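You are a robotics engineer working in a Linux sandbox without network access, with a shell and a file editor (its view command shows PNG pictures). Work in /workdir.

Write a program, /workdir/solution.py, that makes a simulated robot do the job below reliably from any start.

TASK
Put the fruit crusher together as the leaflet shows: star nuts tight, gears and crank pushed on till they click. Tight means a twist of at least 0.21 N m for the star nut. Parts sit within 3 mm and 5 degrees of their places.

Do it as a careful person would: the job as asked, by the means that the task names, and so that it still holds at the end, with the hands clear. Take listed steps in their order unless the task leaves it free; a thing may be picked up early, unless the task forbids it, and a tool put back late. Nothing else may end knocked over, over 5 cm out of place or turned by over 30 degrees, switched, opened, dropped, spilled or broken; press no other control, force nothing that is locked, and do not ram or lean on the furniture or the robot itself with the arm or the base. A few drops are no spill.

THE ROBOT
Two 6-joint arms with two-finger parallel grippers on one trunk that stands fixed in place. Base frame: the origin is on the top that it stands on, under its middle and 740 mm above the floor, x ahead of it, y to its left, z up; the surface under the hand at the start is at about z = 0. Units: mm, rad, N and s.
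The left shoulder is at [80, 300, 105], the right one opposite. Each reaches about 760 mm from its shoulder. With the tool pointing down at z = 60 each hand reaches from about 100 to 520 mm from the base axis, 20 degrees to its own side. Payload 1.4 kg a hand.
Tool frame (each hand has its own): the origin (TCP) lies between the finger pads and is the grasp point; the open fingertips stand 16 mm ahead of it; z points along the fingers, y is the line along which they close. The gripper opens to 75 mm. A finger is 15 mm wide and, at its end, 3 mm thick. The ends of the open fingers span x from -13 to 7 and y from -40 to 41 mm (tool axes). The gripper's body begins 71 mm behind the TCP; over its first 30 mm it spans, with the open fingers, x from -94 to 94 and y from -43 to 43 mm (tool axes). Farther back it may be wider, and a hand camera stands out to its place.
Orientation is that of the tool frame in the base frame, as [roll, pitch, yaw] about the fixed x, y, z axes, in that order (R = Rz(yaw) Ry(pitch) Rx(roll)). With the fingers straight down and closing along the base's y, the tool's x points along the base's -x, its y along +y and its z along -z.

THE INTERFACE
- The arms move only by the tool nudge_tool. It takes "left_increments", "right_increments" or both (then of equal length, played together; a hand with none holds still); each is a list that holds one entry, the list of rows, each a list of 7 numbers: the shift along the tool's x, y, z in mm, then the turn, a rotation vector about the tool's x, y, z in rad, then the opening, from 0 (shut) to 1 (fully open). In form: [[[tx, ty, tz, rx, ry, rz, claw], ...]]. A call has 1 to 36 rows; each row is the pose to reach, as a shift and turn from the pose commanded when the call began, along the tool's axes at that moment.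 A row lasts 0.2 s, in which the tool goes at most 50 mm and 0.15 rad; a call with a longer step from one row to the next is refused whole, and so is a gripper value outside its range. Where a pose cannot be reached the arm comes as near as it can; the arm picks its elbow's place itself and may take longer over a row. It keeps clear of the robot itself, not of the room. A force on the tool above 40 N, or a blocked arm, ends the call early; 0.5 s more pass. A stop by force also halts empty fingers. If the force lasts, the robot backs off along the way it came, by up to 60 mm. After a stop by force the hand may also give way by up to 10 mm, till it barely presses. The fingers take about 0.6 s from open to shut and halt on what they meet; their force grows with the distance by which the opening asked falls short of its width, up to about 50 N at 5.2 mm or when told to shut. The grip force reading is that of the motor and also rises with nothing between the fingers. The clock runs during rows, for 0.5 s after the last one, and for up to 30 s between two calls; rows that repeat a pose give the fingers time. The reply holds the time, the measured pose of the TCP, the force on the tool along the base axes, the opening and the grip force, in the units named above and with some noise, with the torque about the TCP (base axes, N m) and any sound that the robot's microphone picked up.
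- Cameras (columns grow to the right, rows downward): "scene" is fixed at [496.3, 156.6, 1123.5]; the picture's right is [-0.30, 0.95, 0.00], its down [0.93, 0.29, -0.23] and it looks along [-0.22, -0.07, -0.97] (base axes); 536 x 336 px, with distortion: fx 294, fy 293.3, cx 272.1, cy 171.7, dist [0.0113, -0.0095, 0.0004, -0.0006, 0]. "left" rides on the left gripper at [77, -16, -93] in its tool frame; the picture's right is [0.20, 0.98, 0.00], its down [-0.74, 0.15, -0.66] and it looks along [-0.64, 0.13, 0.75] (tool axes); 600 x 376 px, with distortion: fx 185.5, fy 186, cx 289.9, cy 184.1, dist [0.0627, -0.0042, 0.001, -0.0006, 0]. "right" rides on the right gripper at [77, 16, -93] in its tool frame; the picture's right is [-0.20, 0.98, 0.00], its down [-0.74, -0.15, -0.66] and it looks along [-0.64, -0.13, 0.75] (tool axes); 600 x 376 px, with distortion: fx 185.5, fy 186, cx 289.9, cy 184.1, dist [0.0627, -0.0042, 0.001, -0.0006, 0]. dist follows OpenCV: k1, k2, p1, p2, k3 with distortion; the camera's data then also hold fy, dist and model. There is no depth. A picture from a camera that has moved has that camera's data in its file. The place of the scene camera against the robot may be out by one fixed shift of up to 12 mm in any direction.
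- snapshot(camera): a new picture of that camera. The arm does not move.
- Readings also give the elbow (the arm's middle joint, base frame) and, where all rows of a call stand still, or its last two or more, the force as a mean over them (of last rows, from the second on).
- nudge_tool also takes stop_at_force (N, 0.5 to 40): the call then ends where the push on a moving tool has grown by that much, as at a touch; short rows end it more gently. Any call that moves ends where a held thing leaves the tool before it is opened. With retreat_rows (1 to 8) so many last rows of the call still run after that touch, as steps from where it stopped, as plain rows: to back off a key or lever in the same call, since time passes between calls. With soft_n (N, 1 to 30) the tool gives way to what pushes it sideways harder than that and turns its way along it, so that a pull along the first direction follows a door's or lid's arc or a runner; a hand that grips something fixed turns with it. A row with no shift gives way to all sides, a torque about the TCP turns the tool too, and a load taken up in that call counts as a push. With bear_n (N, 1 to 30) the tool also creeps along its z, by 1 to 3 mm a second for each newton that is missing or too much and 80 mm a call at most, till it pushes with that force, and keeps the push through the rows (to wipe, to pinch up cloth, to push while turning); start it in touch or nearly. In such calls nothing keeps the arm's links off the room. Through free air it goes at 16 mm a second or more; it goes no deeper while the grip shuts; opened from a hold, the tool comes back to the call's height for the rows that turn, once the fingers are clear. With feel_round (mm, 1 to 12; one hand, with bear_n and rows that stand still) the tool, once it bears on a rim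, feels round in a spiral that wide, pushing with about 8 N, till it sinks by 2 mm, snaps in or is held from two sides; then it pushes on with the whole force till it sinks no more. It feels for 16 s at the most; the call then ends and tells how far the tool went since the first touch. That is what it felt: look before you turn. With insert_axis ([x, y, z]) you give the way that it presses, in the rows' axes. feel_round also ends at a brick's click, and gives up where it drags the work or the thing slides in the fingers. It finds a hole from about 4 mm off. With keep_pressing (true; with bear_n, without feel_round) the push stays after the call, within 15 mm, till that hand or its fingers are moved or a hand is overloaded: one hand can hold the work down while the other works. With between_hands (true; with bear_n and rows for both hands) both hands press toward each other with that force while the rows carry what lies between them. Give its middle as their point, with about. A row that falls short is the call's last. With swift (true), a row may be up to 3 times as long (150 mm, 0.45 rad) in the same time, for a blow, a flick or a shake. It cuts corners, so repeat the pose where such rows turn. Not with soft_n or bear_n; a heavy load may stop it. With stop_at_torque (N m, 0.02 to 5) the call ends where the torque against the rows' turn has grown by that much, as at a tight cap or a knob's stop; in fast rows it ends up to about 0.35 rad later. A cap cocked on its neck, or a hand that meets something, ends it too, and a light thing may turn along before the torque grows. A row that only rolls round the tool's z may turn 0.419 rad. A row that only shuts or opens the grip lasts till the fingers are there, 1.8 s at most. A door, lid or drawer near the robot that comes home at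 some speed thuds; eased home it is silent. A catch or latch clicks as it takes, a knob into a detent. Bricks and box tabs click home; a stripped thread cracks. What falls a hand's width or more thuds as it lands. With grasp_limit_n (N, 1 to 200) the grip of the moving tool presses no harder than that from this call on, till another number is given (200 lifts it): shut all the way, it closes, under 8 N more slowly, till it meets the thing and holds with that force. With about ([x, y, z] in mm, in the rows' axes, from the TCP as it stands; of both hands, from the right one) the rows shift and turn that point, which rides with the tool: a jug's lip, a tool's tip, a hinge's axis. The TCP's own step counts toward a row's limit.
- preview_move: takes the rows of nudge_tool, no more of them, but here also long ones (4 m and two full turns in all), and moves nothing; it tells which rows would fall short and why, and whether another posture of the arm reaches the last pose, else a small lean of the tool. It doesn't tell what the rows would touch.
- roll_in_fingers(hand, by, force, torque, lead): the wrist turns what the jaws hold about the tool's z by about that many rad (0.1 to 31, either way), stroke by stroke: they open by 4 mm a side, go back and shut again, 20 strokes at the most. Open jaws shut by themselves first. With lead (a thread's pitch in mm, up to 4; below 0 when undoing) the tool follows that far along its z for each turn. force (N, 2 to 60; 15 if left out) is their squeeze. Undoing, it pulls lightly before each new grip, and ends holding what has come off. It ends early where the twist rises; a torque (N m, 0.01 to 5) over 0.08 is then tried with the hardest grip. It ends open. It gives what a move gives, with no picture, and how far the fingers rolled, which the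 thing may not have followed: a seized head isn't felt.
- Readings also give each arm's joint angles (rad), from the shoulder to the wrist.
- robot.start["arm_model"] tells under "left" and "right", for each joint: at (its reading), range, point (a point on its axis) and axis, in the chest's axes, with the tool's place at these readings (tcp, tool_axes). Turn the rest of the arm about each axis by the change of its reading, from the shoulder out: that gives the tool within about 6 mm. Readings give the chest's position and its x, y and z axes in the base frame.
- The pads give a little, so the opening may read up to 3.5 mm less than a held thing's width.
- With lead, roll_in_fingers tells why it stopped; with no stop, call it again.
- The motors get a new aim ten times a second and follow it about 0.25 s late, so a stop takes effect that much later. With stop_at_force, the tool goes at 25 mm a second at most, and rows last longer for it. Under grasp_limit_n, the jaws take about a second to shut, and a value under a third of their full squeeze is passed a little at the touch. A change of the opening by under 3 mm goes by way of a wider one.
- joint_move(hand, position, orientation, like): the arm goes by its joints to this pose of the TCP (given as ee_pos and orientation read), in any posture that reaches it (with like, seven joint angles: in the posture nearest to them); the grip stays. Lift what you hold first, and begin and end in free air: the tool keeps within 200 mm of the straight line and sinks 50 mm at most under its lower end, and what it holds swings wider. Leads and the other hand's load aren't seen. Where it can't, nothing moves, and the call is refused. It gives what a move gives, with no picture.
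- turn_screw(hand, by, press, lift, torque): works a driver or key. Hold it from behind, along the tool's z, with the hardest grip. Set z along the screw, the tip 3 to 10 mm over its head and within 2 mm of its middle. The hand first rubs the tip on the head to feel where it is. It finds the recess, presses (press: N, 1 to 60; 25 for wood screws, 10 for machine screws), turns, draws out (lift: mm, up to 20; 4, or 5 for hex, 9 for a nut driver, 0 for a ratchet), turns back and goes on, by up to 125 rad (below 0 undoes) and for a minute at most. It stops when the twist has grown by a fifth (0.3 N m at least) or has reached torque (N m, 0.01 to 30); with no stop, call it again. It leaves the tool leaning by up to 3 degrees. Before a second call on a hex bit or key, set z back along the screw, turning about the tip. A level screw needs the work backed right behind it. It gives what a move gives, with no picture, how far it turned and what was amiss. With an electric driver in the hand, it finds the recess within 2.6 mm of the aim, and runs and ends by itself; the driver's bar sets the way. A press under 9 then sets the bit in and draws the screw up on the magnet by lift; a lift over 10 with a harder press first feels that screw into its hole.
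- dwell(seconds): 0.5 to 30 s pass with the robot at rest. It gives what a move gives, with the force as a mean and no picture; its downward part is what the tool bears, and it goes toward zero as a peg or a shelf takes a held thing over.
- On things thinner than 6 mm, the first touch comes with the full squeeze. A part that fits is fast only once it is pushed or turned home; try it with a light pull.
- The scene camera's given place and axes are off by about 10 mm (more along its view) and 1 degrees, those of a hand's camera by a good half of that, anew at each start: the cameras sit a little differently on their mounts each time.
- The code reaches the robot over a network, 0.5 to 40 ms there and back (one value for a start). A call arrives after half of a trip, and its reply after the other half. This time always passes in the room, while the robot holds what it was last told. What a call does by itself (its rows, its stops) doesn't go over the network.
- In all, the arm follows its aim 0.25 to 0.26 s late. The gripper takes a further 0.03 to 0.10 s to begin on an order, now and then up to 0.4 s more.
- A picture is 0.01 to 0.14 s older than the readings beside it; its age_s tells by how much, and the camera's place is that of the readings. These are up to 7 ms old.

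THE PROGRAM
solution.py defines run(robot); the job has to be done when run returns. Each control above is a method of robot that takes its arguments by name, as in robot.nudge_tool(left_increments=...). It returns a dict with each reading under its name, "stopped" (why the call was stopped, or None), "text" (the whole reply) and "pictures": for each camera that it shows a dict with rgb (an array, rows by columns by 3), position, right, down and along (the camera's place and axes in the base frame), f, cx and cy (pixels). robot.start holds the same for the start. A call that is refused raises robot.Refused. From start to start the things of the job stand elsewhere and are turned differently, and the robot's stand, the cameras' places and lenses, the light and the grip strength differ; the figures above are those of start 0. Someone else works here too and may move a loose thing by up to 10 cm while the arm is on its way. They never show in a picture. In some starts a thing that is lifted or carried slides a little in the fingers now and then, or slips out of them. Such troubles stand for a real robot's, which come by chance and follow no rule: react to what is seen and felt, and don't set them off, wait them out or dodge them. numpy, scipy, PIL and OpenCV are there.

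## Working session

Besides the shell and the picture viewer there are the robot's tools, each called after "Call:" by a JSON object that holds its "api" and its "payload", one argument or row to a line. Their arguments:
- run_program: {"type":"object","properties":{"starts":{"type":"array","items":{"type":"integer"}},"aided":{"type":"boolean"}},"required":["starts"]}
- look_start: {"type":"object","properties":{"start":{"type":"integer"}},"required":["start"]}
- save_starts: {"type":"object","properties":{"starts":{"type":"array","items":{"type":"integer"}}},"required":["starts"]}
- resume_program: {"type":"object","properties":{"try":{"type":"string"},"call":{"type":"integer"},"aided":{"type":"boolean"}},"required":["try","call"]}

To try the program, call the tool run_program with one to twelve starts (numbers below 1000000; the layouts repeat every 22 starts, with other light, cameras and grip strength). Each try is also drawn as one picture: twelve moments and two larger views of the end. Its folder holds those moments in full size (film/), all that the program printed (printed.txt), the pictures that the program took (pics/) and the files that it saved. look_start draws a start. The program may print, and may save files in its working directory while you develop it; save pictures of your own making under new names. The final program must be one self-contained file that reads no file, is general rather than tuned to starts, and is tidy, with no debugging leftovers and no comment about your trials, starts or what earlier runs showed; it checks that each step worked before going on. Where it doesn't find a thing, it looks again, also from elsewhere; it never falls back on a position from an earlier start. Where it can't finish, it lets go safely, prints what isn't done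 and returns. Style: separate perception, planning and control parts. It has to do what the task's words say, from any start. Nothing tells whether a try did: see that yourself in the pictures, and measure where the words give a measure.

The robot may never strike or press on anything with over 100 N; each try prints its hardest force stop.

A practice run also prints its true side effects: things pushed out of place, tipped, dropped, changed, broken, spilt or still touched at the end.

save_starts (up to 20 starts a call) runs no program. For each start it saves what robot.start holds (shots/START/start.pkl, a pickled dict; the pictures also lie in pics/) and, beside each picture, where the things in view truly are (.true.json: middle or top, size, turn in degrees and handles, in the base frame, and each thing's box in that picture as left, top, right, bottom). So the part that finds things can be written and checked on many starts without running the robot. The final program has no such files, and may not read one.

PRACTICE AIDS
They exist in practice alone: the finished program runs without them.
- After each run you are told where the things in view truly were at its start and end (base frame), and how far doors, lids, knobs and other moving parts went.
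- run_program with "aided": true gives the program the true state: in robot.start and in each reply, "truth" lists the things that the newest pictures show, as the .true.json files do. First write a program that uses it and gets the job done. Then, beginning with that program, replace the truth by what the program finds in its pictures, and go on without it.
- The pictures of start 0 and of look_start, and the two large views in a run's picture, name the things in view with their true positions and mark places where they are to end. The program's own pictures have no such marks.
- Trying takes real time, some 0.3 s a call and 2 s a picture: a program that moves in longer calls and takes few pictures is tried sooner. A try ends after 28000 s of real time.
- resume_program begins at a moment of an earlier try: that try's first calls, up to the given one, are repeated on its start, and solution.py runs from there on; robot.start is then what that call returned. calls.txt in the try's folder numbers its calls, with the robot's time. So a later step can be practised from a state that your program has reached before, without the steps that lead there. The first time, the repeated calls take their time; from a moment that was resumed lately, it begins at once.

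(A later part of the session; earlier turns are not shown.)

```bash
cd /workdir; cat src/c_models.py; cat src/k_space.py
```

```text
# ======================================================================
# Models of the crusher's parts and of the hands
# ======================================================================

BOARD_TOP, TABLE_FRONT = 12.0, 198.0
WALL_MIDDLE, WALL_TOP, SLOT_FLOOR, SLOT_X = 56.15, 104.3, 69.0, 22.0
STUD_X, STUD_TOP, AXLE_HEIGHT, PLATE = 95.0, 116.0, 82.6, 2.0
COLLAR, SHORT_END, LONG_END = 68.0, 88.0, 107.0
NUT_WIDTH, NUT_TOP, PITCH = 29.6, 23.0, 1.0
DISH_INSIDE = np.array([62.3, 43.2, 0])
SIGNS = (1, -1)


def span(sign, a, b):
    return sorted((sign * a, sign * b))


def frame_shape():
    """x runs along the frame, y toward the side of the gears."""
    solids = [box(-108, 108, -75, 75, 0, 7, tint="green")]
    for s in SIGNS:
        y = span(s, 50.3, 62)
        solids += [box(-105.3, 105.3, *y, 7, SLOT_FLOOR, tint="green"),
                   box(*span(s, 85, 105.3), -50.3, 50.3, 94, WALL_TOP, tint="green"),
                   box(*span(s, 68.5, 72.5), -50.3, 50.3, 7, 13, tint="green"),
                   cylinder(3.15, WALL_TOP, STUD_TOP, at=(s * STUD_X, 0), corners=12)]
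        solids += [box(*x, *y, SLOT_FLOOR, WALL_TOP, tint="green")
                   for x in ((-105.3, -32.65), (-11.35, 11.35), (32.65, 105.3))]
    return Shape(solids, 3.0)


def board_shape():
    """The origin lies in the middle of the top. The far edge does not stand out from the table's rim."""
    shape = Shape([box(-165, 165, -430, 430, -BOARD_TOP, 0, tint="board")], 8.0)
    shape.edges = shape.edges[shape.edges.points[:, 0] < 160]
    return shape


def dish_shape():
    solids = walls(rounded(59.7, 40, 3.5), rounded(62.2, 42.5, 6), 0, 36, rounded(62.5, 43.5, 3.5),
                   rounded(65, 46, 6), tint="white", smooth=True)
    return Shape(solids + [prism(rounded(59.7, 40, 3.5), 0, 2.5, tint="white", smooth=True, crispness=0.2)], 2.5)


def bearing_shape():
    """x runs through the fork, z up along its prongs."""
    solids = [box(-8.6, 8.6, -5.4, 5.4, 0, 8, tint="brass")]
    for s in SIGNS:
        prong = [(s * 5.4, 0), (s * 10, 0), (s * 10, 34), (s * 7.8, 34), (s * 5.4, 31)]
        solids.append(Solid([(-8.6, y, z) for y, z in prong], [(8.6, y, z) for y, z in prong], tint="brass"))
        solids += [box(*span(k, 6.5, 8.6), *span(s, 10, 13.1), 0, 34, tint="brass") for k in SIGNS]
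    return Shape(solids, 1.2)


def roller_shape(tint, end):
    """z runs from the middle toward the drive end."""
    return Shape([cylinder(19.8, -46.5, 46.5, corners=24, tint=tint, crispness=0.6),
                  cylinder(5, -67, -46.5, corners=12), cylinder(5, 46.5, end, corners=12),
                  cylinder(6.7, COLLAR - 2, COLLAR, corners=12, crispness=0.3)], 1.6)


def drive_end_shape(end):
    """The piece of shaft that only one end of a roller has."""
    return Shape([cylinder(5, COLLAR + 2, end, corners=12)], 1.0)


def hopper_shape():
    def outline(x, y):
        return rectangle(-x, x, -y, y)

    throat = outline(33.8, 43.5)
    solids = walls(throat, outline(107, 61.6), 0, PLATE, tint="grey")
    solids += walls(throat, outline(36.3, 46), PLATE, 68, outline(53.8, 65.7), outline(56.3, 68.2), tint="grey")
    return Shape(solids, 3.0, [(s * STUD_X, 0, PLATE, 4.5, 1) for s in SIGNS])


def nut_shape():
    """The origin lies at the mouth of the thread; a lobe points along x."""
    lobes = [cylinder(5.5, 10.7, 23, at=9.5 * heading(k * PI / 3)[:2], corners=12, tint="black") for k in range(6)]
    return Shape([cylinder(9.2, 0, 10.7, tint="brass"), cylinder(13.3, 10.7, 23, corners=12, tint="black")] + lobes,
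                 1.2, [(0, 0, 0, 3.3, -1)])


def gear_shape(tint):
    """The origin lies at the mouth of the bore on the flat side; z points to the hub."""
    return Shape([cylinder(21.8, 0, 8, corners=24, tint=tint, crispness=0.5), cylinder(11, 8, 20, tint=tint)],
                 1.3, [(0, 0, 20, 5.2, 1), (0, 0, 0, 5.2, -1)])


def crank_shape():
    """The origin lies at the mouth of the bore; x points along the arm, z along the handle."""
    handle = [cylinder(r0, z0, z1, r1, at=(57.6, 0)) for r0, z0, z1, r1 in
              ((6.3, 22, 30.5, 9.2), (9.2, 30.5, 56.5, 9.2), (9.2, 56.5, 62, 6))]
    side = np.array([(65.4, 4.7), (63, 7.2), (-7, 10.8), (-11, 6.8)])
    arm = prism(np.vstack([side, side[::-1] * (1, -1)]), 16, 22, tint="red", smooth=True)
    return Shape([cylinder(10.1, 0, 16), arm] + handle, 1.4, [(0, 0, 0, 5.2, -1)])


def finger_solids(sign, gap):
    """One finger in the tool's axes, from rows of: z, far edge, inner face, outer face."""
    rows = ((16, -3.6, -0.4, 2.9), (4, -17.3, 0.3, 5.0), (-5, -25.5, 0.8, 6.5), (-12, -31.7, 1.2, 8.3),
            (-35, -52, 2.5, 17.9), (-60.7, -76, 3.9, 28.6), (-71, -76, 3.9, 28.6))
    cuts = [[(x, sign * (gap / 2 + y), z) for x, y in ((far, inner), (5.8, inner), (5.8, outer), (far, outer))]
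            for z, far, inner, outer in rows]
    return [Solid(a, b, tint="black") for a, b in zip(cuts, cuts[1:])]


def open_fingers_shape():
    """Both fingers, fully open, with only the edges that the hand's own camera sees well."""
    shape = Shape(finger_solids(1, FULL_GAP) + finger_solids(-1, FULL_GAP), 1.5)
    edges = Edges.joined([Edges.of_solid(s, 1.5) for s in shape.solids])
    x, z = edges.points[:, 0], edges.points[:, 2]
    shape.edges = edges[((np.abs(edges.directions[:, 2]) > 0.3) | (z > 15.9)) & (z > np.where(x > 0, -60, -35))]
    return shape


def palm_shape():
    return Shape([box(-94, 6, -46, 46, -100, -71), box(-76, 6, -40, 40, -71, -66),
                  cylinder(34, -170, -100, at=(-44, 0), corners=8)], 5.0)


def camera_shape(side):
    stalk = Solid([(-12, y, z) for y, z in rectangle(-5, 5, -120, -110)],
                  [(80, y - 16 * side, z) for y, z in rectangle(-5, 5, -113, -103)])
    return Shape([stalk, cylinder(21, -122, -80, at=(85, -17 * side), corners=8)], 4.0)


FULL_GAP, SHUT = 75.0, 3.0
FINGERS = [Shape(finger_solids(s, 0), 1.6) for s in SIGNS]
PALM = palm_shape()
STAND = Shape([cylinder(48, 0, 900, corners=8),
               prism(rectangle(-400, -60, -500, 600), 0, 700, rectangle(-500, -340, -500, 600))]
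              + [solid for s in SIGNS for solid in (cylinder(48, 0, 150, at=(60, 300 * s), corners=8),
                                                    box(22, 98, *span(s, 195, 405), 0, 24))], 50.0)
BARREL = Shape([cylinder(19.8, -46.5, 46.5)], 9.0)
BLOCK = Shape([box(92, 118, 337, 363, 0, 14)], 3.0)
LINK_SHAPES = {1: Shape([box(-38, 38, -45, 45, -35, 300)], 20.0), 2: Shape([box(-95, -15, -38, 38, 0, 280)], 20.0),
               3: Shape([box(-80, 35, -38, 38, 10, 110)], 20.0)}


# ======================================================================
# Planning I: clearance and routes through free air
# ======================================================================

class Setback(Exception):
    """A step did not go as planned; the message says what was seen or felt."""


FAR = 30.0
HAND_HULL = np.vstack([PALM.corners, grid((-76, 6), (-48, 48), -60.7), PAD + 20 * Y, PAD - 20 * Y])


@functools.cache
def hand_skin(shape, fine):
    """Points on a part of the hand; the fine ones lie closest at the fingertips."""
    if not fine:
        return shape.skin(20)
    points = shape.skin(12)
    return np.vstack([points[points[:, 2] < -15], shape.skin(4)[shape.skin(4)[:, 2] > -15]]) if shape in FINGERS else points


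class Space:
    """What a hand has to keep clear of. Things that are not known may stand anywhere up to the floor.

    leeway is by how much the hand may seem to graze things where it takes or leaves a part.
    """

    def __init__(self, world, hand, ignore=(), other_arm=True, floor=0.0, leeway=0.0):
        self.world, self.hand, self.floor, self.leeway, self.bodies = world, hand, floor, leeway, []
        self.on_board = inverse(world.board.pose)
        self.add((thing.shape, thing.pose) for thing in world.things
                 if thing.known and thing not in ignore and thing.parent is not hand.tool and thing is not world.board)
        self.other_arm = world.other(hand).bodies() if other_arm else []
        self.add([(STAND, np.eye(4)), (BLOCK, world.board.pose)] + self.other_arm)

    def add(self, bodies):
        self.bodies += [(shape, inverse(placed), apply(placed, shape.corners)) for shape, placed in bodies]

    def height(self, points):
        """How far points are from the board, the table and the floor."""
        beside = (np.abs(apply(self.on_board, points)[..., :2]) - self.world.board.shape.high[:2]).max(-1)
        return np.minimum(points[..., 2] - self.floor, np.maximum(beside, points[..., 2] - BOARD_TOP))

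    def distances(self, points, far=FAR):
        """From each point to the nearest body, as far as far."""
        flat = points.reshape(-1, 3)
        result, low, high = np.full(len(flat), far), flat.min(0) - far, flat.max(0) + far
        for shape, back, corners in self.bodies:
            if (corners.max(0) > low).all() and (corners.min(0) < high).all():
                local = apply(back, flat)
                near = np.flatnonzero(((local > shape.low - far) & (local < shape.high + far)).all(1))
                if len(near):
                    result[near] = np.minimum(result[near], shape.outside_by(local[near]))
        return result.reshape(points.shape[:-1])

    def clearance(self, motors, gap, held=None, fine=False):
        """For a stack of joint angles, how far arm, hand and what it holds are from the bodies and from the floor."""
        hand = self.hand
        parts = hand.fingers(np.eye(4), gap) + [(PALM, np.eye(4)), (hand.camera_shape, np.eye(4))]
        skin = [apply(placed, hand_skin(shape, fine)) for shape, placed in parts]
        skin += [apply(held.local, held.shape.skin(15))] if held else []
        links = hand.links_at(motors)
        points = apply(links[5] @ shift(*TOOL_OUT) @ hand.tool.local, np.vstack(skin))
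        balls = np.stack([apply(links[link], middle) for link, middle in LINK_BALLS], 1)
        nearest = np.minimum(self.distances(points), LINK_SHAPES[1].outside_by(
            apply(inverse(links[1]), points).reshape(-1, 3)).reshape(points.shape[:-1])).min(1)
        nearest = np.minimum(nearest, self.distances(balls, FAR + LINK_RADIUS).min(1) - LINK_RADIUS)
        return nearest, np.minimum(self.height(points).min(1), self.height(balls).min(1) - LINK_RADIUS)

    def free(self, motors, gap, held=None, fine=False):
        return np.minimum(*self.clearance(motors, gap, held, fine))

    def route(self, start, goal, gap, held=None):
        """Joint angles to pass through from start to goal, keeping well clear except near those two."""
        hand, rng, ends = self.hand, np.random.default_rng(1), np.array([start, goal])
        tips, margins = hand.tool_at(ends)[:, :3, 3], self.free(ends, gap, held) - 2

        def clear(motors, slope):
            away = np.linalg.norm(hand.tool_at(motors)[:, None, :3, 3] - tips, axis=2)
            return self.free(motors, gap, held) > np.minimum((margins + slope * away).min(1), 6 + 70 * slope)

        @functools.cache
        def passable(a, b, slope):
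            path = np.linspace(stops[a], stops[b], int(sweep(stops[a], stops[b]) / 20) + 5)[1:-1]
            return all(clear(path[k::3], slope).all() for k in (1, 2, 0))

        stops = [start, goal]
        for end in ends:
            tool = hand.tool_at(end)
            stops += [hand.motors_for(moved(tool @ shift(z=-back), up * Z)) for back in (0, 40) for up in (30, 70, 130)]
            stops += [hand.motors_for(moved(tool, 40 * heading(k * PI / 2) + 80 * Z)) for k in range(4)]
            stops += [end - angle * np.eye(6)[1] for angle in (0.15, 0.35, 0.6)]
        middle = ends.mean(0) * [1, 0, 0, 0, 0, 1] + [0, -0.1, 1.3, 1.2, PI / 2, 0]
        stops += list(middle + np.linspace(0, 1, 14)[:, None] * rng.normal(0, [0.6, 0.3, 0.3, 0.2, 0.4, 0.6], (14, 6)))
        stops = np.array(stops[:2] + [stop for stop in stops[2:] if hand.room(stop) > -0.02])
        for slope in (0.2, 0.1, 0.01):
            lengths = sweep(stops[:, None], stops) + 150
            if not passable(0, 1, slope):
                lengths[:, 2 + np.flatnonzero(~clear(stops[2:], slope))] = np.inf
            for _ in range(400):
                before, way = dijkstra(lengths, indices=0, return_predecessors=True)[1], [1]
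                while way[0] > 0:
                    way.insert(0, before[way[0]])
                if way[0] < 0:
                    break
                blocked = next((leg for leg in zip(way, way[1:]) if not passable(*leg, slope)), None)
                if not blocked:
                    return list(stops[way[1:]])
                lengths[blocked] = np.inf
        raise Setback(f"no free way for the {hand.name} arm")


def sweep(a, b):
    """Roughly how far the hand's parts travel between two sets of joint angles."""
    return np.linalg.norm((b - a) * [480, 520, 430, 260, 190, 130], axis=-1)


def awkwardness(hand, motors):
    """A cost for postures near the joints' ends, with a folded wrist, or far stretched; infinite if out of reach."""
    room = hand.room(motors)
    cost = (8 * np.maximum(0.2 - room, 0) + 3 * np.maximum(np.abs(motors[..., 4] - PI / 2) - 0.9, 0)
            + 0.1 * np.abs(motors[..., 5]) + np.maximum(1.0 - motors[..., 2], 0))
    return np.where(room > 0.05, cost, np.inf)
```

```bash
cd /workdir; cat src/l_plans.py
```

```text
# ======================================================================
# Planning II: which hand takes a part, how, and where it is put down on the way
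# ======================================================================

BACK_OFF, LIFT, HOVER = 35.0, 30.0, 5.0
PICK_PLAYS, DROP_PLAYS = (8.0, 4.0), (3.5, 2.0)
HOP_COST, DISH_SLIDE = 3.0, 1.0
FIRST_TURN, STROKE_PLAY = 35 * DEG, 4.0
NUDGE_DEPTH, NUDGE_START, NUDGE_RISE = 7.0, 9.0, 80.0


class Station:
    """Equivalent poses in which a part is taken or left, and what each grip of each hand costs there.

    The costs start as cheap guesses; the full check is made only for those that a plan relies on.
    """

    def __init__(self, spaces, grips, poses, extra=0.0, way_out=LIFT * Z, plays=DROP_PLAYS):
        self.spaces, self.grips, self.poses, self.way_out, self.choices = spaces, grips, poses, way_out, plays
        self.tools = poses[:, None] @ np.array([grip.tool for grip in grips])
        self.costs = np.array([self.guess(space) for space in spaces]) + np.reshape(extra, (-1, 1))
        self.plays = {}

    def guess(self, space):
        hand = space.hand
        costs = np.maximum(awkwardness(hand, hand.motors_for(self.tools)),
                           awkwardness(hand, hand.motors_for(moved(self.tools, self.way_out))))
        tools = self.tools[np.isfinite(costs)]
        lowest = space.height(apply(tools, np.vstack([HAND_HULL, hand.camera_shape.corners[8::2]]))).min(-1)
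        costs[np.isfinite(costs)] += np.where(lowest > -3, 0.5 * (1 + tools[:, 2, 2]), np.inf)
        return costs

    def carried(self, variant, grip):
        """Tool poses that are passed with the part in the hand."""
        return np.array([moved(self.tools[variant, grip], self.way_out * k) for k in (0.3, 0.6, 1)])

    def check(self, arm, variant, grip):
        space, tool, width = self.spaces[arm], self.tools[variant, grip], self.grips[grip].width
        hand, leeway = space.hand, self.grips[grip].leeway + space.leeway
        backing = hand.motors_for(np.array([moved(tool @ shift(z=-back), up * Z)
                                            for back, up in ((0, 0), (12, 0), (BACK_OFF, 0), (BACK_OFF, 25))]))
        carrying = hand.motors_for(self.carried(variant, grip))
        best = np.inf, 0.0
        if hand.room(np.vstack([backing[:3], carrying])).min() > 0.03 and hand.room(backing[3]) > -0.1:
            for extra, play in enumerate(self.choices):
                if extra < best[0]:
                    beside, above = map(np.min, space.clearance(backing, min(width + 2 * play, FULL_GAP), fine=True))
                    if above + leeway > 1.0:
                        best = min(best, (extra + crowding(beside + leeway) + 1.5 * max(1 - above / 6, 0) ** 2, play))
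        if best[0] < np.inf:
            best = best[0] + crowding(space.clearance(carrying, width, fine=True)[0].min() + leeway) / 2, best[1]
        self.costs[arm, variant, grip] += best[0]
        self.plays[arm, variant, grip] = best[1]


class StudStation(Station):
    """A nut has to be turned onto its stud before it is let go."""

    def carried(self, variant, grip):
        turning = self.poses[variant] @ rot_z(FIRST_TURN * np.array([0.5, 1])) @ self.grips[grip].tool
        return np.vstack([super().carried(variant, grip), moved(turning, 0.6 * self.way_out), moved(turning, self.way_out)])


def crowding(clearance):
    return 4 * max(1 - clearance / 8, 0) ** 2 if clearance > 0.3 else np.inf


def wrist_levers(hand, tools, points, direction):
    """With what lever a force along the direction at each point bends the wrist of a hand at each tool pose."""
    links = hand.links_at(np.nan_to_num(hand.motors_for(tools)))
    return np.linalg.norm([(np.cross(points - link[..., :3, 3], direction) * link[..., :3, axis]).sum(-1)
                           for link, axis in zip(links[3:], (1, 0, 2))], axis=0)


@dataclass
class Hop:
    """One carry: the hand takes the part at source with the grip and leaves it at target."""
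    hand: Hand
    grip: Grip
    source: np.ndarray
    target: np.ndarray
    way_out: np.ndarray
    pick_play: float
    drop_play: float
    final: bool
    cost: float


def cheapest_chain(first, rests, last, most_hops):
    """The cheapest carries from first to last by way of rests, as (cost, [(from, to, arm, grip)])."""
    grip_costs = np.array([grip.cost for grip in first.grips]) + HOP_COST
    takes, leaves = [first] + [take for _, take in rests], [leave for leave, _ in rests] + [last]
    taking = np.array([(s.costs.min(1) + grip_costs).ravel() for s in takes])
    leaving = np.array([s.costs.min(1).ravel() for s in leaves])
    reached, history, best = np.r_[0, np.full(len(rests), np.inf)], [], (np.inf, [])
    for _ in range(most_hops):
        holding = reached[:, None] + taking
        arriving = holding.min(0) + leaving
        history.append((holding.argmin(0), arriving.argmin(1)))
        if arriving[-1].min() < best[0]:
            chain, to = [], len(rests)
            for sources, holds in reversed(history):
                chain.insert(0, (takes[sources[holds[to]]], leaves[to], *divmod(holds[to], len(first.grips))))
                to = sources[holds[to]] - 1
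            best = arriving[-1].min(), chain
        reached = np.r_[np.inf, arriving[:-1].min(1)]
    return best


def checked_chain(first, rests, last, most_hops):
    """The first carry of the cheapest chain that stands the full check, or None."""
    for _ in range(1500):
        cost, chain = cheapest_chain(first, rests, last, most_hops)
        if not chain:
            return None
        uses = [(station, arm, station.costs[arm, :, grip].argmin(), grip)
                for source, target, arm, grip in chain for station in (source, target)]
        doubtful = [use for use in uses if use[1:] not in use[0].plays]
        if not doubtful:
            (source, arm, start, grip), (target, _, end, _) = uses[:2]
            return Hop(source.spaces[arm].hand, first.grips[grip], source.poses[start], target.poses[end], source.way_out,
                       source.plays[arm, start, grip], target.plays[arm, end, grip], target is last, cost)
        doubtful[0][0].check(*doubtful[0][1:])
    return None


class Planner:
    """A grip is the less liked the more often it has been tried on a part."""

    def __init__(self, world):
        self.world, self.tried = world, []

    def spaces(self, part, leeway=0.0):
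        return [Space(self.world, hand, ignore=[part], other_arm=False, leeway=leeway) for hand in self.world.hands]

    def seat_station(self, spaces, grips, seat):
        kind, frame = seat.kind, self.world.frame.pose
        outward = frame[:3, :3] @ seat.outward
        poses, extra = frame @ seat.local @ kind.symmetries, 0.0
        if kind is DISH:
            leans = np.array([6, 8, 11])
            poses = np.array([turned(p, -lean * DEG * p[:3, 1], apply(p, (kind.shape.low[0] + 3, 0, 0)))
                              for p in poses @ shift(x=DISH_SLIDE) for lean in leans])
            extra = np.tile(leans / 5, 2)
        elif kind in (WHITE_ROLLER, BLACK_ROLLER):
            drops = np.array([0, 5, 9])
            poses, extra = np.vstack([moved(poses, drop * Z) for drop in drops]), np.repeat(drops / 4, len(poses))
        elif kind in (NUT, CRANK):
            poses = poses[0] @ rot_z(np.arange(24) * PI / 12)
            extra = (1 + poses[:, 2, 0]) * (kind is CRANK)
        station = (StudStation if kind is NUT else Station)(spaces, grips, poses, extra, outward * (seat.travel + HOVER))
        station.costs[..., [not grip.mounts for grip in grips]] = np.inf
        if seat.clicks:
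            station.costs += [wrist_levers(space.hand, station.tools, poses[0, :3, 3], outward) / 30 for space in spaces]
        return station

    def free_spots(self, space, part):
        """Places on the board with room around them: near the part, and near some within easy reach."""
        board, reach = self.world.board, part.shape.radius
        half = board.shape.high[:2] - max(0.8 * reach, 35)
        spots = apply(board.pose, grid(np.linspace(-half[0], half[0], 14), np.linspace(-half[1], half[1], 38), 15))
        room = space.distances(spots, 150.0) - reach
        wishes = [part.middle[:2], (430, 0), (400, 220), (400, -220), (260, 380), (260, -380)]
        picks = {np.argmin(np.linalg.norm(spots[:, :2] - wish, axis=1) + 6 * np.maximum(55 - room, 0)) for wish in wishes}
        return [spots[k, :2] for k in sorted(picks) if room[k] > 12]

    def rest_stations(self, spaces, grips, part, rests):
        """Pairs of stations, for leaving the part on the board in one of the rests and for taking it up again."""
        kind, pairs = part.kind, []
        for spot, rest in itertools.product(self.free_spots(spaces[0], part), rests):
            leans, costs = kind.leans(rest)
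            extra = np.repeat(costs, kind.symmetry) + norm(spot - part.middle[:2]) / 600
            for yaw in np.arange(0, 2 * PI / (kind.symmetry if rest[2, 2] > 0.9 else 1) - 0.01, PI / 6):
                poses = np.array([kind.standing(rot_z(yaw) @ lean, *spot, BOARD_TOP) for lean in leans])
                pairs.append((Station(spaces, grips, (poses[:, None] @ kind.symmetries).reshape(-1, 4, 4), extra),
                              Station(spaces, grips, poses[0] @ kind.symmetries, 0.2, plays=PICK_PLAYS)))
        return pairs

    def pick_station(self, spaces, part, way_out):
        """The fingers may come to a small part at a slant to its sides, since it rights itself between them."""
        kind, lying = part.kind, part.pose @ part.kind.symmetries
        slants = [(placed, side, share * kind.teeter) for placed in lying for side in placed[:3, :2].T
                  for share in (0.5, -0.5, 1, -1) if kind.teeter and abs(side[2]) < 0.5]
        poses = [turned(placed, angle * unit(np.cross(Z, side)), part.middle) for placed, side, angle in slants]
        station = Station(spaces, kind.grips, np.array([*lying, *poses]), 0.0, way_out, PICK_PLAYS)
        for variant, (_, side, angle) in enumerate(slants, len(lying)):
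            closes_on_side = np.abs(station.tools[variant, :, :3, 1] @ side) > 0.9
            station.costs[:, variant] += np.where(closes_on_side, 10 * abs(angle), np.inf)
        for hop in (hop for tried, hop in self.tried if tried is part):
            station.costs[self.world.hands.index(hop.hand), :, kind.grips.index(hop.grip)] += 1.5
        return station

    def holding_station(self, spaces, part):
        """In a hand, the grip that the part is held with is the only one to begin with."""
        hand, kind = self.world.holder(part), part.kind
        actual = Grip(inverse(part.local), hand.grip.width, 1.0, hand.grip.mounts, leeway=1.5)
        station, use = Station(spaces, kind.grips + [actual], part.pose[None]), (self.world.hands.index(hand), 0, len(kind.grips))
        station.costs[:] = np.inf
        station.costs[use] = station.plays[use] = 0.0
        return station

    def first_hop(self, spaces, part, seat):
        """A part is put down on the way only if that is much the easier, and as it lies only if that is needed too."""
        way_out = self.world.frame.pose[:3, :3] @ seat.outward * (seat.travel + HOVER) if part.parent else LIFT * Z
        first = self.holding_station(spaces, part) if self.world.holder(part) else self.pick_station(spaces, part, way_out)
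        last, kind, rests = self.seat_station(spaces, first.grips, seat), part.kind, []
        hop, lying = checked_chain(first, [], last, 1), kind.nearest_rest(part.pose)[0]
        for rest, fair_cost in ((0, 3 * HOP_COST), (1 if lying == 3 else lying, 5 * HOP_COST)):
            if (not hop or hop.cost > fair_cost) and (rest or not rests):
                rests += self.rest_stations(spaces, first.grips, part, kind.rests[rest:rest + 1])
                hop = checked_chain(first, rests, last, 5) or hop
        return hop

    def next_hop(self, part, seat):
        """The first carry on the part's way to its seat; if there is no other way, the hand may graze things."""
        for leeway in (0.0, 2.0, 4.0):
            hop = self.first_hop(self.spaces(part, leeway), part, seat)
            if hop:
                return hop
        raise Setback(f"no way to take the {part.kind.name} to its seat")

    def way_to_put_down(self, part):
        """A carry that leaves a held part on the board."""
        spaces = self.spaces(part)
        first = self.holding_station(spaces, part)
        for leave, _ in self.rest_stations(spaces, first.grips, part, part.kind.rests):
            hop = checked_chain(first, [], leave, 1)
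            if hop:
                return hop
        raise Setback(f"no place to put the {part.kind.name} down")


@dataclass
class Stroke:
    """A hand's turn of a nut: from this pose of the tool in the seat's axes, clockwise by the angle."""
    hand: Hand
    tool: np.ndarray
    angle: float
    worth: float


def first_turn(world, hand, end, travel):
    """The longest turn with which the hand can bring the nut that it holds to this pose on the top of its stud."""
    angles, space = np.arange(FIRST_TURN, 110 * DEG, 5 * DEG), Space(world, hand, other_arm=False)
    tools, fits = end @ rot_z(angles) @ inverse(hand.held.local), np.ones(len(angles), bool)
    for out in (travel - 2, travel + 20):
        motors = hand.motors_for(moved(tools, out * Z))
        fits &= hand.room(motors) > 0.06
        if fits.any():
            fits[fits] = space.clearance(motors[fits], hand.gap, fine=True)[0] > 3.5
    return angles[max(np.argmin(np.r_[fits, False]) - 1, 0)]


def best_stroke(world, seat):
    """The longest turn that a hand can give the nut all the way down its stud."""
    yaws, strokes = -np.arange(72) * 5 * DEG, []
    for hand, depth, lean in itertools.product(world.hands, (9, 12), range(0, 36, 5)):
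        space, fits = Space(world, hand, ignore=[seat.part], other_arm=False), np.ones(len(yaws), bool)
        tools = rot_z(yaws) @ shift(z=NUT_TOP - depth / 2) @ rot_y(PI - lean * DEG) @ shift(1, 0, depth / 2 - 16)
        for out in (0, seat.travel):
            motors = hand.motors_for(world.frame.pose @ seat.local @ moved(tools, out * Z))
            fits &= hand.room(motors) > 0.04
            if fits.any():
                fits[fits] = space.clearance(motors[fits], NUT_WIDTH + 2 * STROKE_PLAY, fine=True)[0] > 2
        for first in np.flatnonzero(fits):
            angle = (np.argmin(np.r_[np.roll(fits, -first)[:25], False]) - 1) * 5 * DEG
            strokes.append(Stroke(hand, tools[first], angle, angle * (1 + depth / 30 - lean / 100)))
    best = max(strokes, key=lambda stroke: stroke.worth, default=None)
    if not best or best.angle < 10 * DEG:
        raise Setback("no room to turn the star nut")
    return best


def best_nudge(world, dish, way, travel):
    """The hand that best pushes the dish so far along one of its axes with shut fingertips, from inside.

    Returns it with the tool's pose at which they touch the wall, in the dish's axes.
    """
    tips = np.vstack([apply(placed, finger.skin(1.6)) for finger, placed in world.hands[0].fingers(np.eye(4), SHUT)])
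    tips, tools, options = tips[tips[:, 2] > 16 - NUDGE_DEPTH], [], []
    for lean, yaw, pitch in itertools.product(range(0, 26, 5), range(0, 360, 15), (0, 10, 20)):
        rotation = turn(np.cross(way, Z) * lean * DEG) @ rot_z(yaw * DEG) @ rot_y(PI - pitch * DEG)
        points = apply(rotation, tips)
        touching = points[points @ way > (points @ way).max() - 0.3].mean(0) * (1, 1, 0) + points[:, 2].min() * Z
        if rotation[:3, 0] @ way > -0.1:
            tools.append(moved(rotation, way * DISH_INSIDE + (DISH.shape.high[2] - NUDGE_DEPTH) * Z - touching))
    stops = [share * NUDGE_RISE * Z - NUDGE_START * way for share in (1, 0.3, 0)] + [travel * way]
    for hand in world.hands:
        space = Space(world, hand, ignore=[dish], other_arm=False)
        for tool in tools:
            motors = hand.motors_for(dish.pose @ np.array([moved(tool, stop) for stop in stops]))
            cost = awkwardness(hand, motors[1:]).max() + sweep(hand.motors, motors[0]) / 2000 + 3 * (1 + tool[2, 2])
            if cost < np.inf and hand.room(motors[0]) > -0.1:
                options.append((cost + crowding(space.clearance(motors, SHUT, fine=True)[0].min() - 1), hand, tool))
    cost, hand, tool = min(options, key=lambda option: option[0], default=(np.inf, None, None))
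    if cost == np.inf:
        raise Setback("no room to nudge the pulp dish")
    return hand, tool


def framing(x, y):
    """How far inside a hand's picture, and how far beside its shut fingers, the ray x, y, 1 lies."""
    return np.min([1.35 - np.abs(x), 0.9 - np.abs(y), 0.7 * (np.abs(x) - y - 0.1)], axis=0)


def viewpoints(hand, points, distances, count=12000):
    """Joint angles, chosen by chance, at which the hand's camera has one of the points beside its fingers.

    Returns them with the camera's poses and what it costs to go there, the cheapest first.
    """
    rng = np.random.default_rng(2)
    points = points[rng.integers(len(points), size=count)]
    postures = rng.uniform([-0.5, 0, 0, 0.9, 0.4, -2], [0.5, 0, 0, 3.5, 2.75, 2], (count, 6))
    postures[:, 0] -= hand.side * np.arctan2(*(points - arm_foot(hand.side))[:, 1::-1].T)
    cameras = hand.tool_at(postures) @ hand.camera.local
    rays = rng.uniform([-0.75, -0.9, 1], [0.75, 0.9, 1], (10 * count, 3))
    rays = unit(rays[framing(*rays.T[:2]) > 0.22][:count])
    cameras[:, :3, 3] = points - np.einsum("nij,nj->ni", cameras[:, :3, :3], rays) * rng.uniform(*distances, (count, 1))
    motors = hand.motors_for(cameras @ inverse(hand.camera.local))
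    costs = np.nan_to_num(awkwardness(hand, motors) + sweep(hand.motors, motors) / 500, nan=np.inf, posinf=np.inf)
    order = np.argsort(costs)[:np.isfinite(costs).sum()]
    return motors[order], cameras[order], costs[order]


def in_the_open(bodies, point, eyes):
    """Which of the eyes have none of the bodies between themselves and the point."""
    sees = np.ones(len(eyes), bool)
    for shape, placed in bodies:
        back = inverse(placed)
        margin = min(3.0, shape.outside_by(apply(back, point[None]))[0] - 0.5)
        sees[sees] = ~shape.hides(apply(back, point), apply(back, eyes[sees]), margin)
    return sees


def cheapest_free(space, motors, costs):
    """The number of the cheapest posture that is well clear of everything, or None."""
    order = np.argsort(costs)[:min(np.isfinite(costs).sum(), 600)]
    for first in range(0, len(order), 30):
        some = order[first:first + 30]
        some = some[space.free(motors[some], space.hand.gap if space.hand.held else SHUT, space.hand.held) > 22]
        if len(some):
            return some[0]
    return None


def view_for(space, thing, point, distances, taste):
    """Joint angles from which the hand's camera sees a point of a thing, or None.

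    taste gives a cost for directions from the point to the camera.
    """
    motors, cameras, costs = viewpoints(space.hand, point[None], distances)
    rays = cameras[:, :3, 3] - point
    costs += np.linalg.norm(rays, axis=1) / 60 + taste(unit(rays))
    costs[(rays[:, 2] < 0) | ~in_the_open(space.world.bodies(but=thing) + space.other_arm, point, point + rays)] = np.inf
    best = cheapest_free(space, motors, costs)
    return None if best is None else motors[best]


def view_quality(cameras, point, blinds=()):
    """How well a camera at each of these poses shows a point that lies low, from 0 to 1."""
    rays = cameras[:, :3, 3] - point
    x, y, z = -np.einsum("nji,nj->in", cameras[:, :3, :3], rays)
    x, y, distance = x / np.maximum(z, 1), y / np.maximum(z, 1), np.linalg.norm(rays, axis=1)
    quality = np.prod(np.clip([5 * framing(x, y), 4 * rays[:, 2] / distance - 1.9, (420 - distance) / 260], 0, 1), axis=0)
    quality[quality > 0] *= in_the_open(blinds, point, cameras[quality > 0, :3, 3])
    return quality


def most_telling_view(world, points, wishes, earlier):
    """The hand and its joint angles that show most of what the earlier camera poses have not; or None."""
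    options = []
    for hand in world.hands:
        motors, cameras, costs = (values[:1500] for values in viewpoints(hand, points, (150, 300)))
        cameras, gains = np.vstack([cameras, *(camera[None] for camera in earlier)]), 0.0
        for point, wish in zip(points, wishes):
            blinds = [(shape, placed) for shape, placed in world.bodies() if norm(placed[:3, 3] - point) < 2.5 * shape.radius]
            new, old = np.split(view_quality(cameras, point, blinds), [len(motors)])
            new_rays, old_rays = np.split(unit(cameras[:, :3, 3] - point), [len(motors)])
            sameness = 0.6 + 0.4 * np.exp(12 * (new_rays @ old_rays[old > 0].T - 1))
            gains += wish * new * np.prod(1 - np.minimum(1.6 * old[old > 0], 0.95) * sameness, axis=1)
        costs = (costs + sweep(world.other(hand).motors, PARKED) / 150) / 6 - np.log(gains + 1e-9)
        best = cheapest_free(Space(world, hand, other_arm=False, floor=world.unseen_height), motors, costs)
        options += [] if best is None else [(costs[best], hand, motors[best])]
    return min(options, key=lambda option: option[0])[1:] if options else None
```

```bash
cd /workdir; cat src/m_arms.py src/n_handling.py
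```

```text
# ======================================================================
# Control I: moving the soft arms
# ======================================================================

STIFFNESS = np.array([80, 80, 80, 10, 10, 10]) * 1e3
FRICTION_LAG = np.array([4.5, 12, 9, 7, 7.5, 6.5]) * 1e-3
OWN_DROOP = np.array([0, -2.5, 0, 0, 0, 0]) * 1e-3


def motor_angles(reply, hand):
    """The joint readings, refined by the finer reading of the tool's place."""
    angles = np.array(reply[hand.name + "_joint angles"])[[0, 1, 3, 4, 5, 6]]
    jacobian = tool_jacobian(hand.side, angles)[:3]
    miss = np.array(reply[hand.name + "_ee_pos"]) - forward(hand.side, angles)[:3, 3]
    return angles + jacobian.T @ np.linalg.solve(jacobian @ jacobian.T + 1e5 * np.eye(3), miss)


class Arm:
    """Commands one arm. The aim is what its joints are told; they trail it by their friction and their load."""

    def __init__(self, robot, hand, on_reply):
        self.robot, self.hand, self.on_reply = robot, hand, on_reply
        self.direction, self.trim, self.opening = np.zeros(6), np.zeros(6), 1.0
        self.read(robot.start)
        self.aim, self.aim_is_sure = hand.motors, False

    def read(self, reply):
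        self.hand.read(motor_angles(reply, self.hand), self.direction)
        self.hand.gap = reply[self.hand.name + "_finger_gap"]
        self.force, self.torque = (np.array(reply[self.hand.name + key]) for key in ("_wrist_force", "_ft_torque"))

    def make_aim_sure(self):
        """After a stop the robot sets the aim by itself; this sets it to a known one. Needs free air."""
        if not self.aim_is_sure:
            aim = np.clip(self.hand.motors, JOINT_LOW + 0.02, JOINT_HIGH - 0.02)
            tool = forward(self.hand.side, aim)
            self.on_reply(self.robot.joint_move(
                hand=self.hand.name, position=tool[:3, 3].tolist(),
                orientation=Rotation.from_matrix(tool[:3, :3]).as_euler("xyz").tolist()))
            self.aim, self.aim_is_sure = aim, True

    def play(self, aims, openings=None, **options):
        """Runs through the aims, with the fingers' opening for each if given; returns the last reply."""
        side, pace = self.hand.side, 2.8 if "swift" in options else 1.0
        stops, rows = [self.aim, *np.clip(aims, JOINT_LOW + 0.005, JOINT_HIGH - 0.005)], []
        for last, aim, opening in zip(stops, stops[1:], openings or itertools.repeat(self.opening)):
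            stride = np.divide(difference(forward(side, last), forward(side, aim)), (44, 0.13)).max()
            rows += [np.append(row, opening) for row in np.linspace(last, aim, int(stride / pace) + 2)[1:]]
        while True:
            rows = np.array(rows)
            twists = np.array([to_twist(t) for t in inverse(forward(side, self.aim)) @ forward(side, rows[:36, :6])])
            count = (np.maximum.accumulate(np.linalg.norm(twists[:, 3:], axis=1)) < 2.6).sum()
            increments = {self.hand.name + "_increments": [np.c_[twists[:count], rows[:count, 6]].tolist()]}
            reply = self.robot.nudge_tool(**increments, **options)
            self.on_reply(reply)
            self.aim, self.opening, rows = rows[count - 1, :6], float(rows[count - 1, 6]), rows[count:]
            if reply["stopped"] or "out of reach" in reply["text"]:
                self.aim, self.aim_is_sure, rows = self.hand.motors, False, []
            if not len(rows):
                return reply

    def give(self, motors, force, point, torque=(0, 0, 0)):
        """How far the aim must lie beyond the joints for the hand to press with a force at a point, and a torque."""
        wrench = np.r_[force, np.cross(point, force) + torque]
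        return wrench @ adjoint(self.hand.base) @ joint_screws(self.hand.side, motors + self.hand.errors) / STIFFNESS

    def unloaded(self, motors):
        """The aim at which the joints rest at these angles with no pull on them."""
        held = self.hand.held
        if not held:
            return motors + OWN_DROOP
        middle = apply(self.hand.tool_at(motors) @ held.local, held.shape.middle)
        return motors + OWN_DROOP + self.give(motors, held.kind.weight * Z, middle)

    def lead(self, path):
        """The aims that draw the joints along the path against their friction.

        What settling has just found to be needed beyond that is kept for each joint till it turns round.
        """
        aims, last, trim, self.trim = [], self.hand.motors.copy(), self.trim, np.zeros(6)
        for motors in path:
            moving = np.abs(motors - last) > 0.002
            direction = np.where(moving, np.sign(motors - last), self.direction)
            trim, last, self.direction = trim * (direction == self.direction), np.where(moving, motors, last), direction
            aims.append(self.unloaded(motors) + FRICTION_LAG * direction + trim)
        return aims

    def glide(self, path, openings=None):
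        """Follows the path through free air."""
        aims = self.lead(path)
        if self.play(aims + aims[-1:], openings and openings + openings[-1:])["stopped"]:
            raise Setback(f"the {self.hand.name} arm was stopped on its way")

    def travel(self, stops, opening):
        """Goes through the stops by its joints, easing into the last; the fingers move once it is well on its way."""
        self.make_aim_sure()
        path, self.trim = [self.hand.motors], np.zeros(6)
        for stop in stops:
            path += list(np.linspace(path[-1], stop, int(sweep(path[-1], stop) / (40 if self.hand.held else 55)) + 2)[1:])
        path = path[1:-1] + [path[-2] + share * (path[-1] - path[-2]) for share in (0.7, 0.92, 1.0)]
        waiting = min(3, len(path) - 1)
        self.glide(path, [self.opening] * waiting + [opening] * (len(path) - waiting))

    def joints_for(self, tools):
        path = self.hand.motors_for(np.array([self.hand.eased(tool) for tool in tools]))
        if not ((path > JOINT_LOW - 0.02) & (path < JOINT_HIGH + 0.02)).all():
            raise Setback(f"the {self.hand.name} arm cannot reach that far")
        return path

    def straight(self, tool, step):
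        """Joint angles along the straight line from where the tool is to this pose."""
        start = self.hand.tool.pose
        distance, angle = difference(start, tool)
        count = int(max(distance / step, angle / 0.08)) + 1
        return self.joints_for([between(start, tool, (k + 1) / count) for k in range(count)])

    def line(self, tool, step=10.0):
        self.glide(self.straight(tool, step))

    def press(self, path, force, point, torque=(0, 0, 0), begin=0.0):
        """Follows the path while a force at a point, given in the tool's axes, builds up from a share of it."""
        count = int((1 - begin) * norm(force) / 4) + 1
        path = list(path) + [path[-1]] * max(count - len(path), 0)
        shares = np.minimum(begin + (1 - begin) * np.arange(1, len(path) + 1) / count, 1)
        aims = [aim + share * self.give(motors, force, apply(self.hand.tool_at(motors), point), torque)
                for aim, motors, share in zip(self.lead(path), path, shares)]
        if self.play(aims + aims[-1:])["stopped"]:
            raise Setback(f"the {self.hand.name} arm was stopped while it pressed")

    def relax(self):
        """Eases the aim back to where the joints are, so that the hand presses on nothing."""
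        aim, self.trim = self.unloaded(self.hand.motors), np.zeros(6)
        self.play(np.linspace(self.aim, aim, int(sweep(self.aim, aim) / 15) + 2)[1:])

    def settle(self, tool, tolerance=1.2, tries=4, point=(0, 0, 10), free=np.zeros(3)):
        """Corrects until the point, given in the tool's axes, is within the tolerance, but for the free direction.

        Returns by how much it still misses.
        """
        for count in range(tries + 1):
            miss = apply(tool, point) - apply(self.hand.tool.pose, point)
            aside = miss - 0.8 * free * (miss @ free)
            if count == tries or norm(aside) < tolerance and difference(tool, self.hand.tool.pose)[1] < 0.8 * DEG:
                lag = self.aim - self.unloaded(self.hand.motors) - FRICTION_LAG * self.direction
                self.trim = np.clip(lag, -FRICTION_LAG, FRICTION_LAG) * (norm(aside) < 2 * tolerance)
                return norm(aside)
            wanted = self.straight(moved(tool, aside - miss), np.inf)[-1]
            error, rest = wanted - self.hand.motors, self.unloaded(wanted)
            moving, onward = np.abs(error) > 0.0018, np.sign(error) == self.direction
            self.direction = np.where(moving, np.sign(error), self.direction)
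            aim = np.where(moving, np.where(onward, self.aim + error, rest + FRICTION_LAG * self.direction), self.aim)
            slack = FRICTION_LAG * [2, 2, 2, 4, 4, 4] + (0.0 if self.aim_is_sure else 0.02)
            self.play([np.clip(aim, rest - slack, rest + slack)] * 2)

    def set_gap(self, gap, **options):
        self.opening = float(np.clip(gap / FULL_GAP, 0, 1))
        self.play([self.aim] * 2, **options)
# ======================================================================
# Control II: looking, taking, carrying and putting down
# ======================================================================

class Missing(Setback):
    """A thing is not where it was believed to be."""

    def __init__(self, thing, message):
        super().__init__(f"the {thing.kind.name} {message}")
        self.thing = thing


class Handler:
    def __init__(self, robot):
        self.robot, self.world, self.sounds = robot, World(), []
        self.arms = {hand: Arm(robot, hand, self.read) for hand in self.world.hands}
        self.eyes = Eyes(robot, self.world)

    def read(self, reply):
        self.sounds += re.findall("snap|click|pop", str(reply.get("heard")))
        for arm in self.arms.values():
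            arm.read(reply)

    def has_clicked(self, since=0):
        """Whether a part was heard to click home after so many sounds, and not to come off again."""
        return len(self.sounds) > since and self.sounds[-1] != "pop"

    def go(self, hand, motors, gap=SHUT):
        """Moves through free air; empty fingers go to the gap on the way."""
        arm = self.arms[hand]
        if not np.isfinite(motors).all():
            raise Setback(f"the {hand.name} arm cannot reach that far")
        space = Space(self.world, hand, floor=self.world.unseen_height)
        stops = space.route(hand.motors, motors, hand.gap if hand.held else max(gap, hand.gap), hand.held)
        arm.travel(stops, arm.opening if hand.held else min(gap / FULL_GAP, 1.0))

    def park(self, hand):
        if sweep(hand.motors, PARKED) > 60:
            self.go(hand, PARKED)

    def look(self, hand):
        """Takes a picture and learns from it where the frame is."""
        picture, frame = self.eyes.picture(hand), self.world.frame
        if frame.known and not self.eyes.follow(picture, frame).seen:
            sighting = self.eyes.follow(picture, frame, frame.about_middle(spread((4, 4, 0.1), (0.1, 0.1, 2))))
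            if sighting.absent and sighting.length > 700:
                raise Missing(frame, "is not where it was")
        for thing in self.world.things:
            if thing.kind is HOPPER and thing.parent is frame and frame.known:
                self.eyes.follow(picture, thing)
        return picture

    def sight(self, hand, part):
        """Takes a picture with the hand's camera and learns from it where the part is."""
        if self.world.holder(part):
            slack = self.world.holder(part).grip_slack(5, 14)
        else:
            slack = part.about_middle(spread(4, 4) if part.parent else spread((7, 7, 1), (3, 3, 12)))
        picture = self.look(hand)
        self.eyes.check_loose_things(picture, but=part)
        return self.eyes.follow(picture, part, slack)

    def witness(self, hand, part, point, path=()):
        """Lets the other hand look at a point of the part, from the side, and out of the way of the hand's path."""
        other, own_view = self.world.other(hand), unit(hand.camera.pose[:3, 3] - point)
        space = Space(self.world, other, floor=self.world.unseen_height)
        space.add(body for motors in path for body in hand.bodies(motors))
        distances = 100 + part.shape.radius * 0.7, 300
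        motors = view_for(space, part, point, distances, lambda views: 4 * (views @ own_view) ** 2)
        if motors is None:
            return Sighting(np.eye(4))
        self.go(other, motors)
        return self.sight(other, part)

    def look_down(self, hand, part):
        """Lets the hand look at a part from straight above."""
        self.park(self.world.other(hand))
        space = Space(self.world, hand, floor=self.world.unseen_height)
        motors = view_for(space, part, part.middle, (180, 260), lambda views: 12 * np.arccos(views[:, 2]))
        if motors is None:
            return Sighting(np.eye(4))
        self.go(hand, motors)
        return self.sight(hand, part)

    def watch(self, hand, part):
        """Makes sure that a part is still where it was, and learns more closely where that is."""
        if hand.held is part:
            if hand.has_lost_part:
                raise Missing(part, "has left the fingers")
            self.world.belief.loosen(part, hand.grip_slack(0.4, 1))
            if self.sight(hand, part).absent and not self.witness(hand, part, part.middle).seen and hand.grip.mounts:
                hand.grip = replace(hand.grip, mounts=False)
                raise Setback(f"it cannot be seen how the {part.kind.name} sits in the fingers")
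        else:
            sighting = self.sight(hand, part)
            if sighting.absent or not sighting.seen and not part.parent and part.kind.small and sighting.length > 60:
                raise Missing(part, "is not where it was")

    def check_steady(self, part, before, millimetres, degrees):
        """Plans no longer hold if the part lies too far from where it lay before, in its parent's axes."""
        distance, angle = difference(before @ shift(*part.shape.middle), part.local @ shift(*part.shape.middle))
        if distance > millimetres or angle > degrees * DEG:
            raise Setback(f"the {part.kind.name} lies {distance:.0f} mm and {angle / DEG:.0f} degrees from where it did")

    def reach(self, hand, part, tool, gap):
        """Brings the fingers, open to the gap, round the part; tool() tells where that is by the latest picture."""
        arm, planned = self.arms[hand], part.local
        self.park(self.world.other(hand))
        self.go(hand, hand.motors_for(hand.eased(tool() @ shift(z=-BACK_OFF))), gap)
        self.watch(hand, part)
        if not part.parent:
            self.check_steady(part, planned, 6, 12)
        poised = hand.eased(tool() @ shift(z=4 - BACK_OFF))
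        if arm.settle(poised, 2.5, 2, free=poised[:3, 2]) > 5:
            raise Setback(f"the {hand.name} hand does not get in line with the {part.kind.name}")
        arm.line(tool() @ shift(z=-12))
        self.watch(hand, part)
        arm.line(tool(), 5)
        if arm.settle(tool()) > 4:
            raise Setback(f"the {hand.name} hand does not get round the {part.kind.name}")

    def take(self, hop, part):
        """Grips the part and lifts it."""
        hand, arm = hop.hand, self.arms[hop.hand]
        slant = inverse(part.pose) @ hop.source
        self.reach(hand, part, lambda: part.pose @ slant @ hop.grip.tool, hop.grip.width + 2 * hop.pick_play)
        arm.set_gap(0)
        if not max(hop.grip.width - 5, 1) < hand.gap < hop.grip.width + 3:
            message = f"left a gap of {hand.gap:.0f} mm between the fingers"
            raise Setback(f"the {part.kind.name} {message}") if part.parent else Missing(part, message)
        symmetry = min(part.kind.symmetries, key=lambda symmetry: difference(symmetry, slant)[1])
        x, _, z, _, pitch, _ = to_twist(inverse(hand.tool.pose) @ part.pose @ symmetry @ hop.grip.tool)
        part.put(hand.tool, hand.tool.pose @ shift(x, 0, z) @ rot_y(pitch) @ inverse(hop.grip.tool), spread(0.3, 0.5))
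        hand.held, hand.grip, hand.gripped_gap = part, hop.grip, hand.gap
        self.world.belief.loosen(part, hand.grip_slack(1.2, 2.5))
        arm.line(moved(hand.tool.pose, hop.way_out))
        self.watch(hand, part)

    def carry(self, hand, target):
        """Brings what the hand holds to a pose in free air."""
        part, gripped = hand.held, hand.held.local
        self.park(self.world.other(hand))
        self.go(hand, hand.motors_for(hand.eased(target @ inverse(gripped))))
        self.watch(hand, part)
        self.check_steady(part, gripped, 3 + part.shape.radius / 20, 6)

    def let_go(self, hand, play):
        """Opens the fingers a little and draws them back."""
        arm, hand.held = self.arms[hand], None
        arm.set_gap(hand.gap + 2 + 2 * play)
        arm.line(hand.tool.pose @ shift(z=-BACK_OFF), 8)

    def set_down(self, hop):
        """Leaves the part on the board, to take it up in another way."""
        hand, arm, part = hop.hand, self.arms[hop.hand], hop.hand.held
        self.carry(hand, moved(hop.target, LIFT * Z))
        arm.line(moved(hop.target, 6 * Z) @ inverse(part.local), 8)
        arm.line(moved(hop.target, -3 * Z) @ inverse(part.local), 3)
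        arm.relax()
        part.put(None, part.kind.at_rest(part.pose, BOARD_TOP), spread((3, 3, 0.5), (1.5, 1.5, 8)))
        self.let_go(hand, hop.drop_play)
        if self.sight(hand, part).score < SURE_FIT:
            part.forget()

    def back_off(self, hand):
        """Gets a hand out of whatever it may be touching."""
        arm = self.arms[hand]
        arm.relax()
        if not hand.held and arm.opening * FULL_GAP < hand.gap:
            arm.set_gap(hand.gap + 10)
        if Space(self.world, hand).free(hand.motors[None], hand.gap, hand.held)[0] < 12:
            way = moved(hand.tool.pose, 25 * Z) if hand.held else hand.tool.pose @ shift(z=-25)
            if hand.room(hand.motors_for(way)) > -0.02:
                arm.line(way, 8)
```

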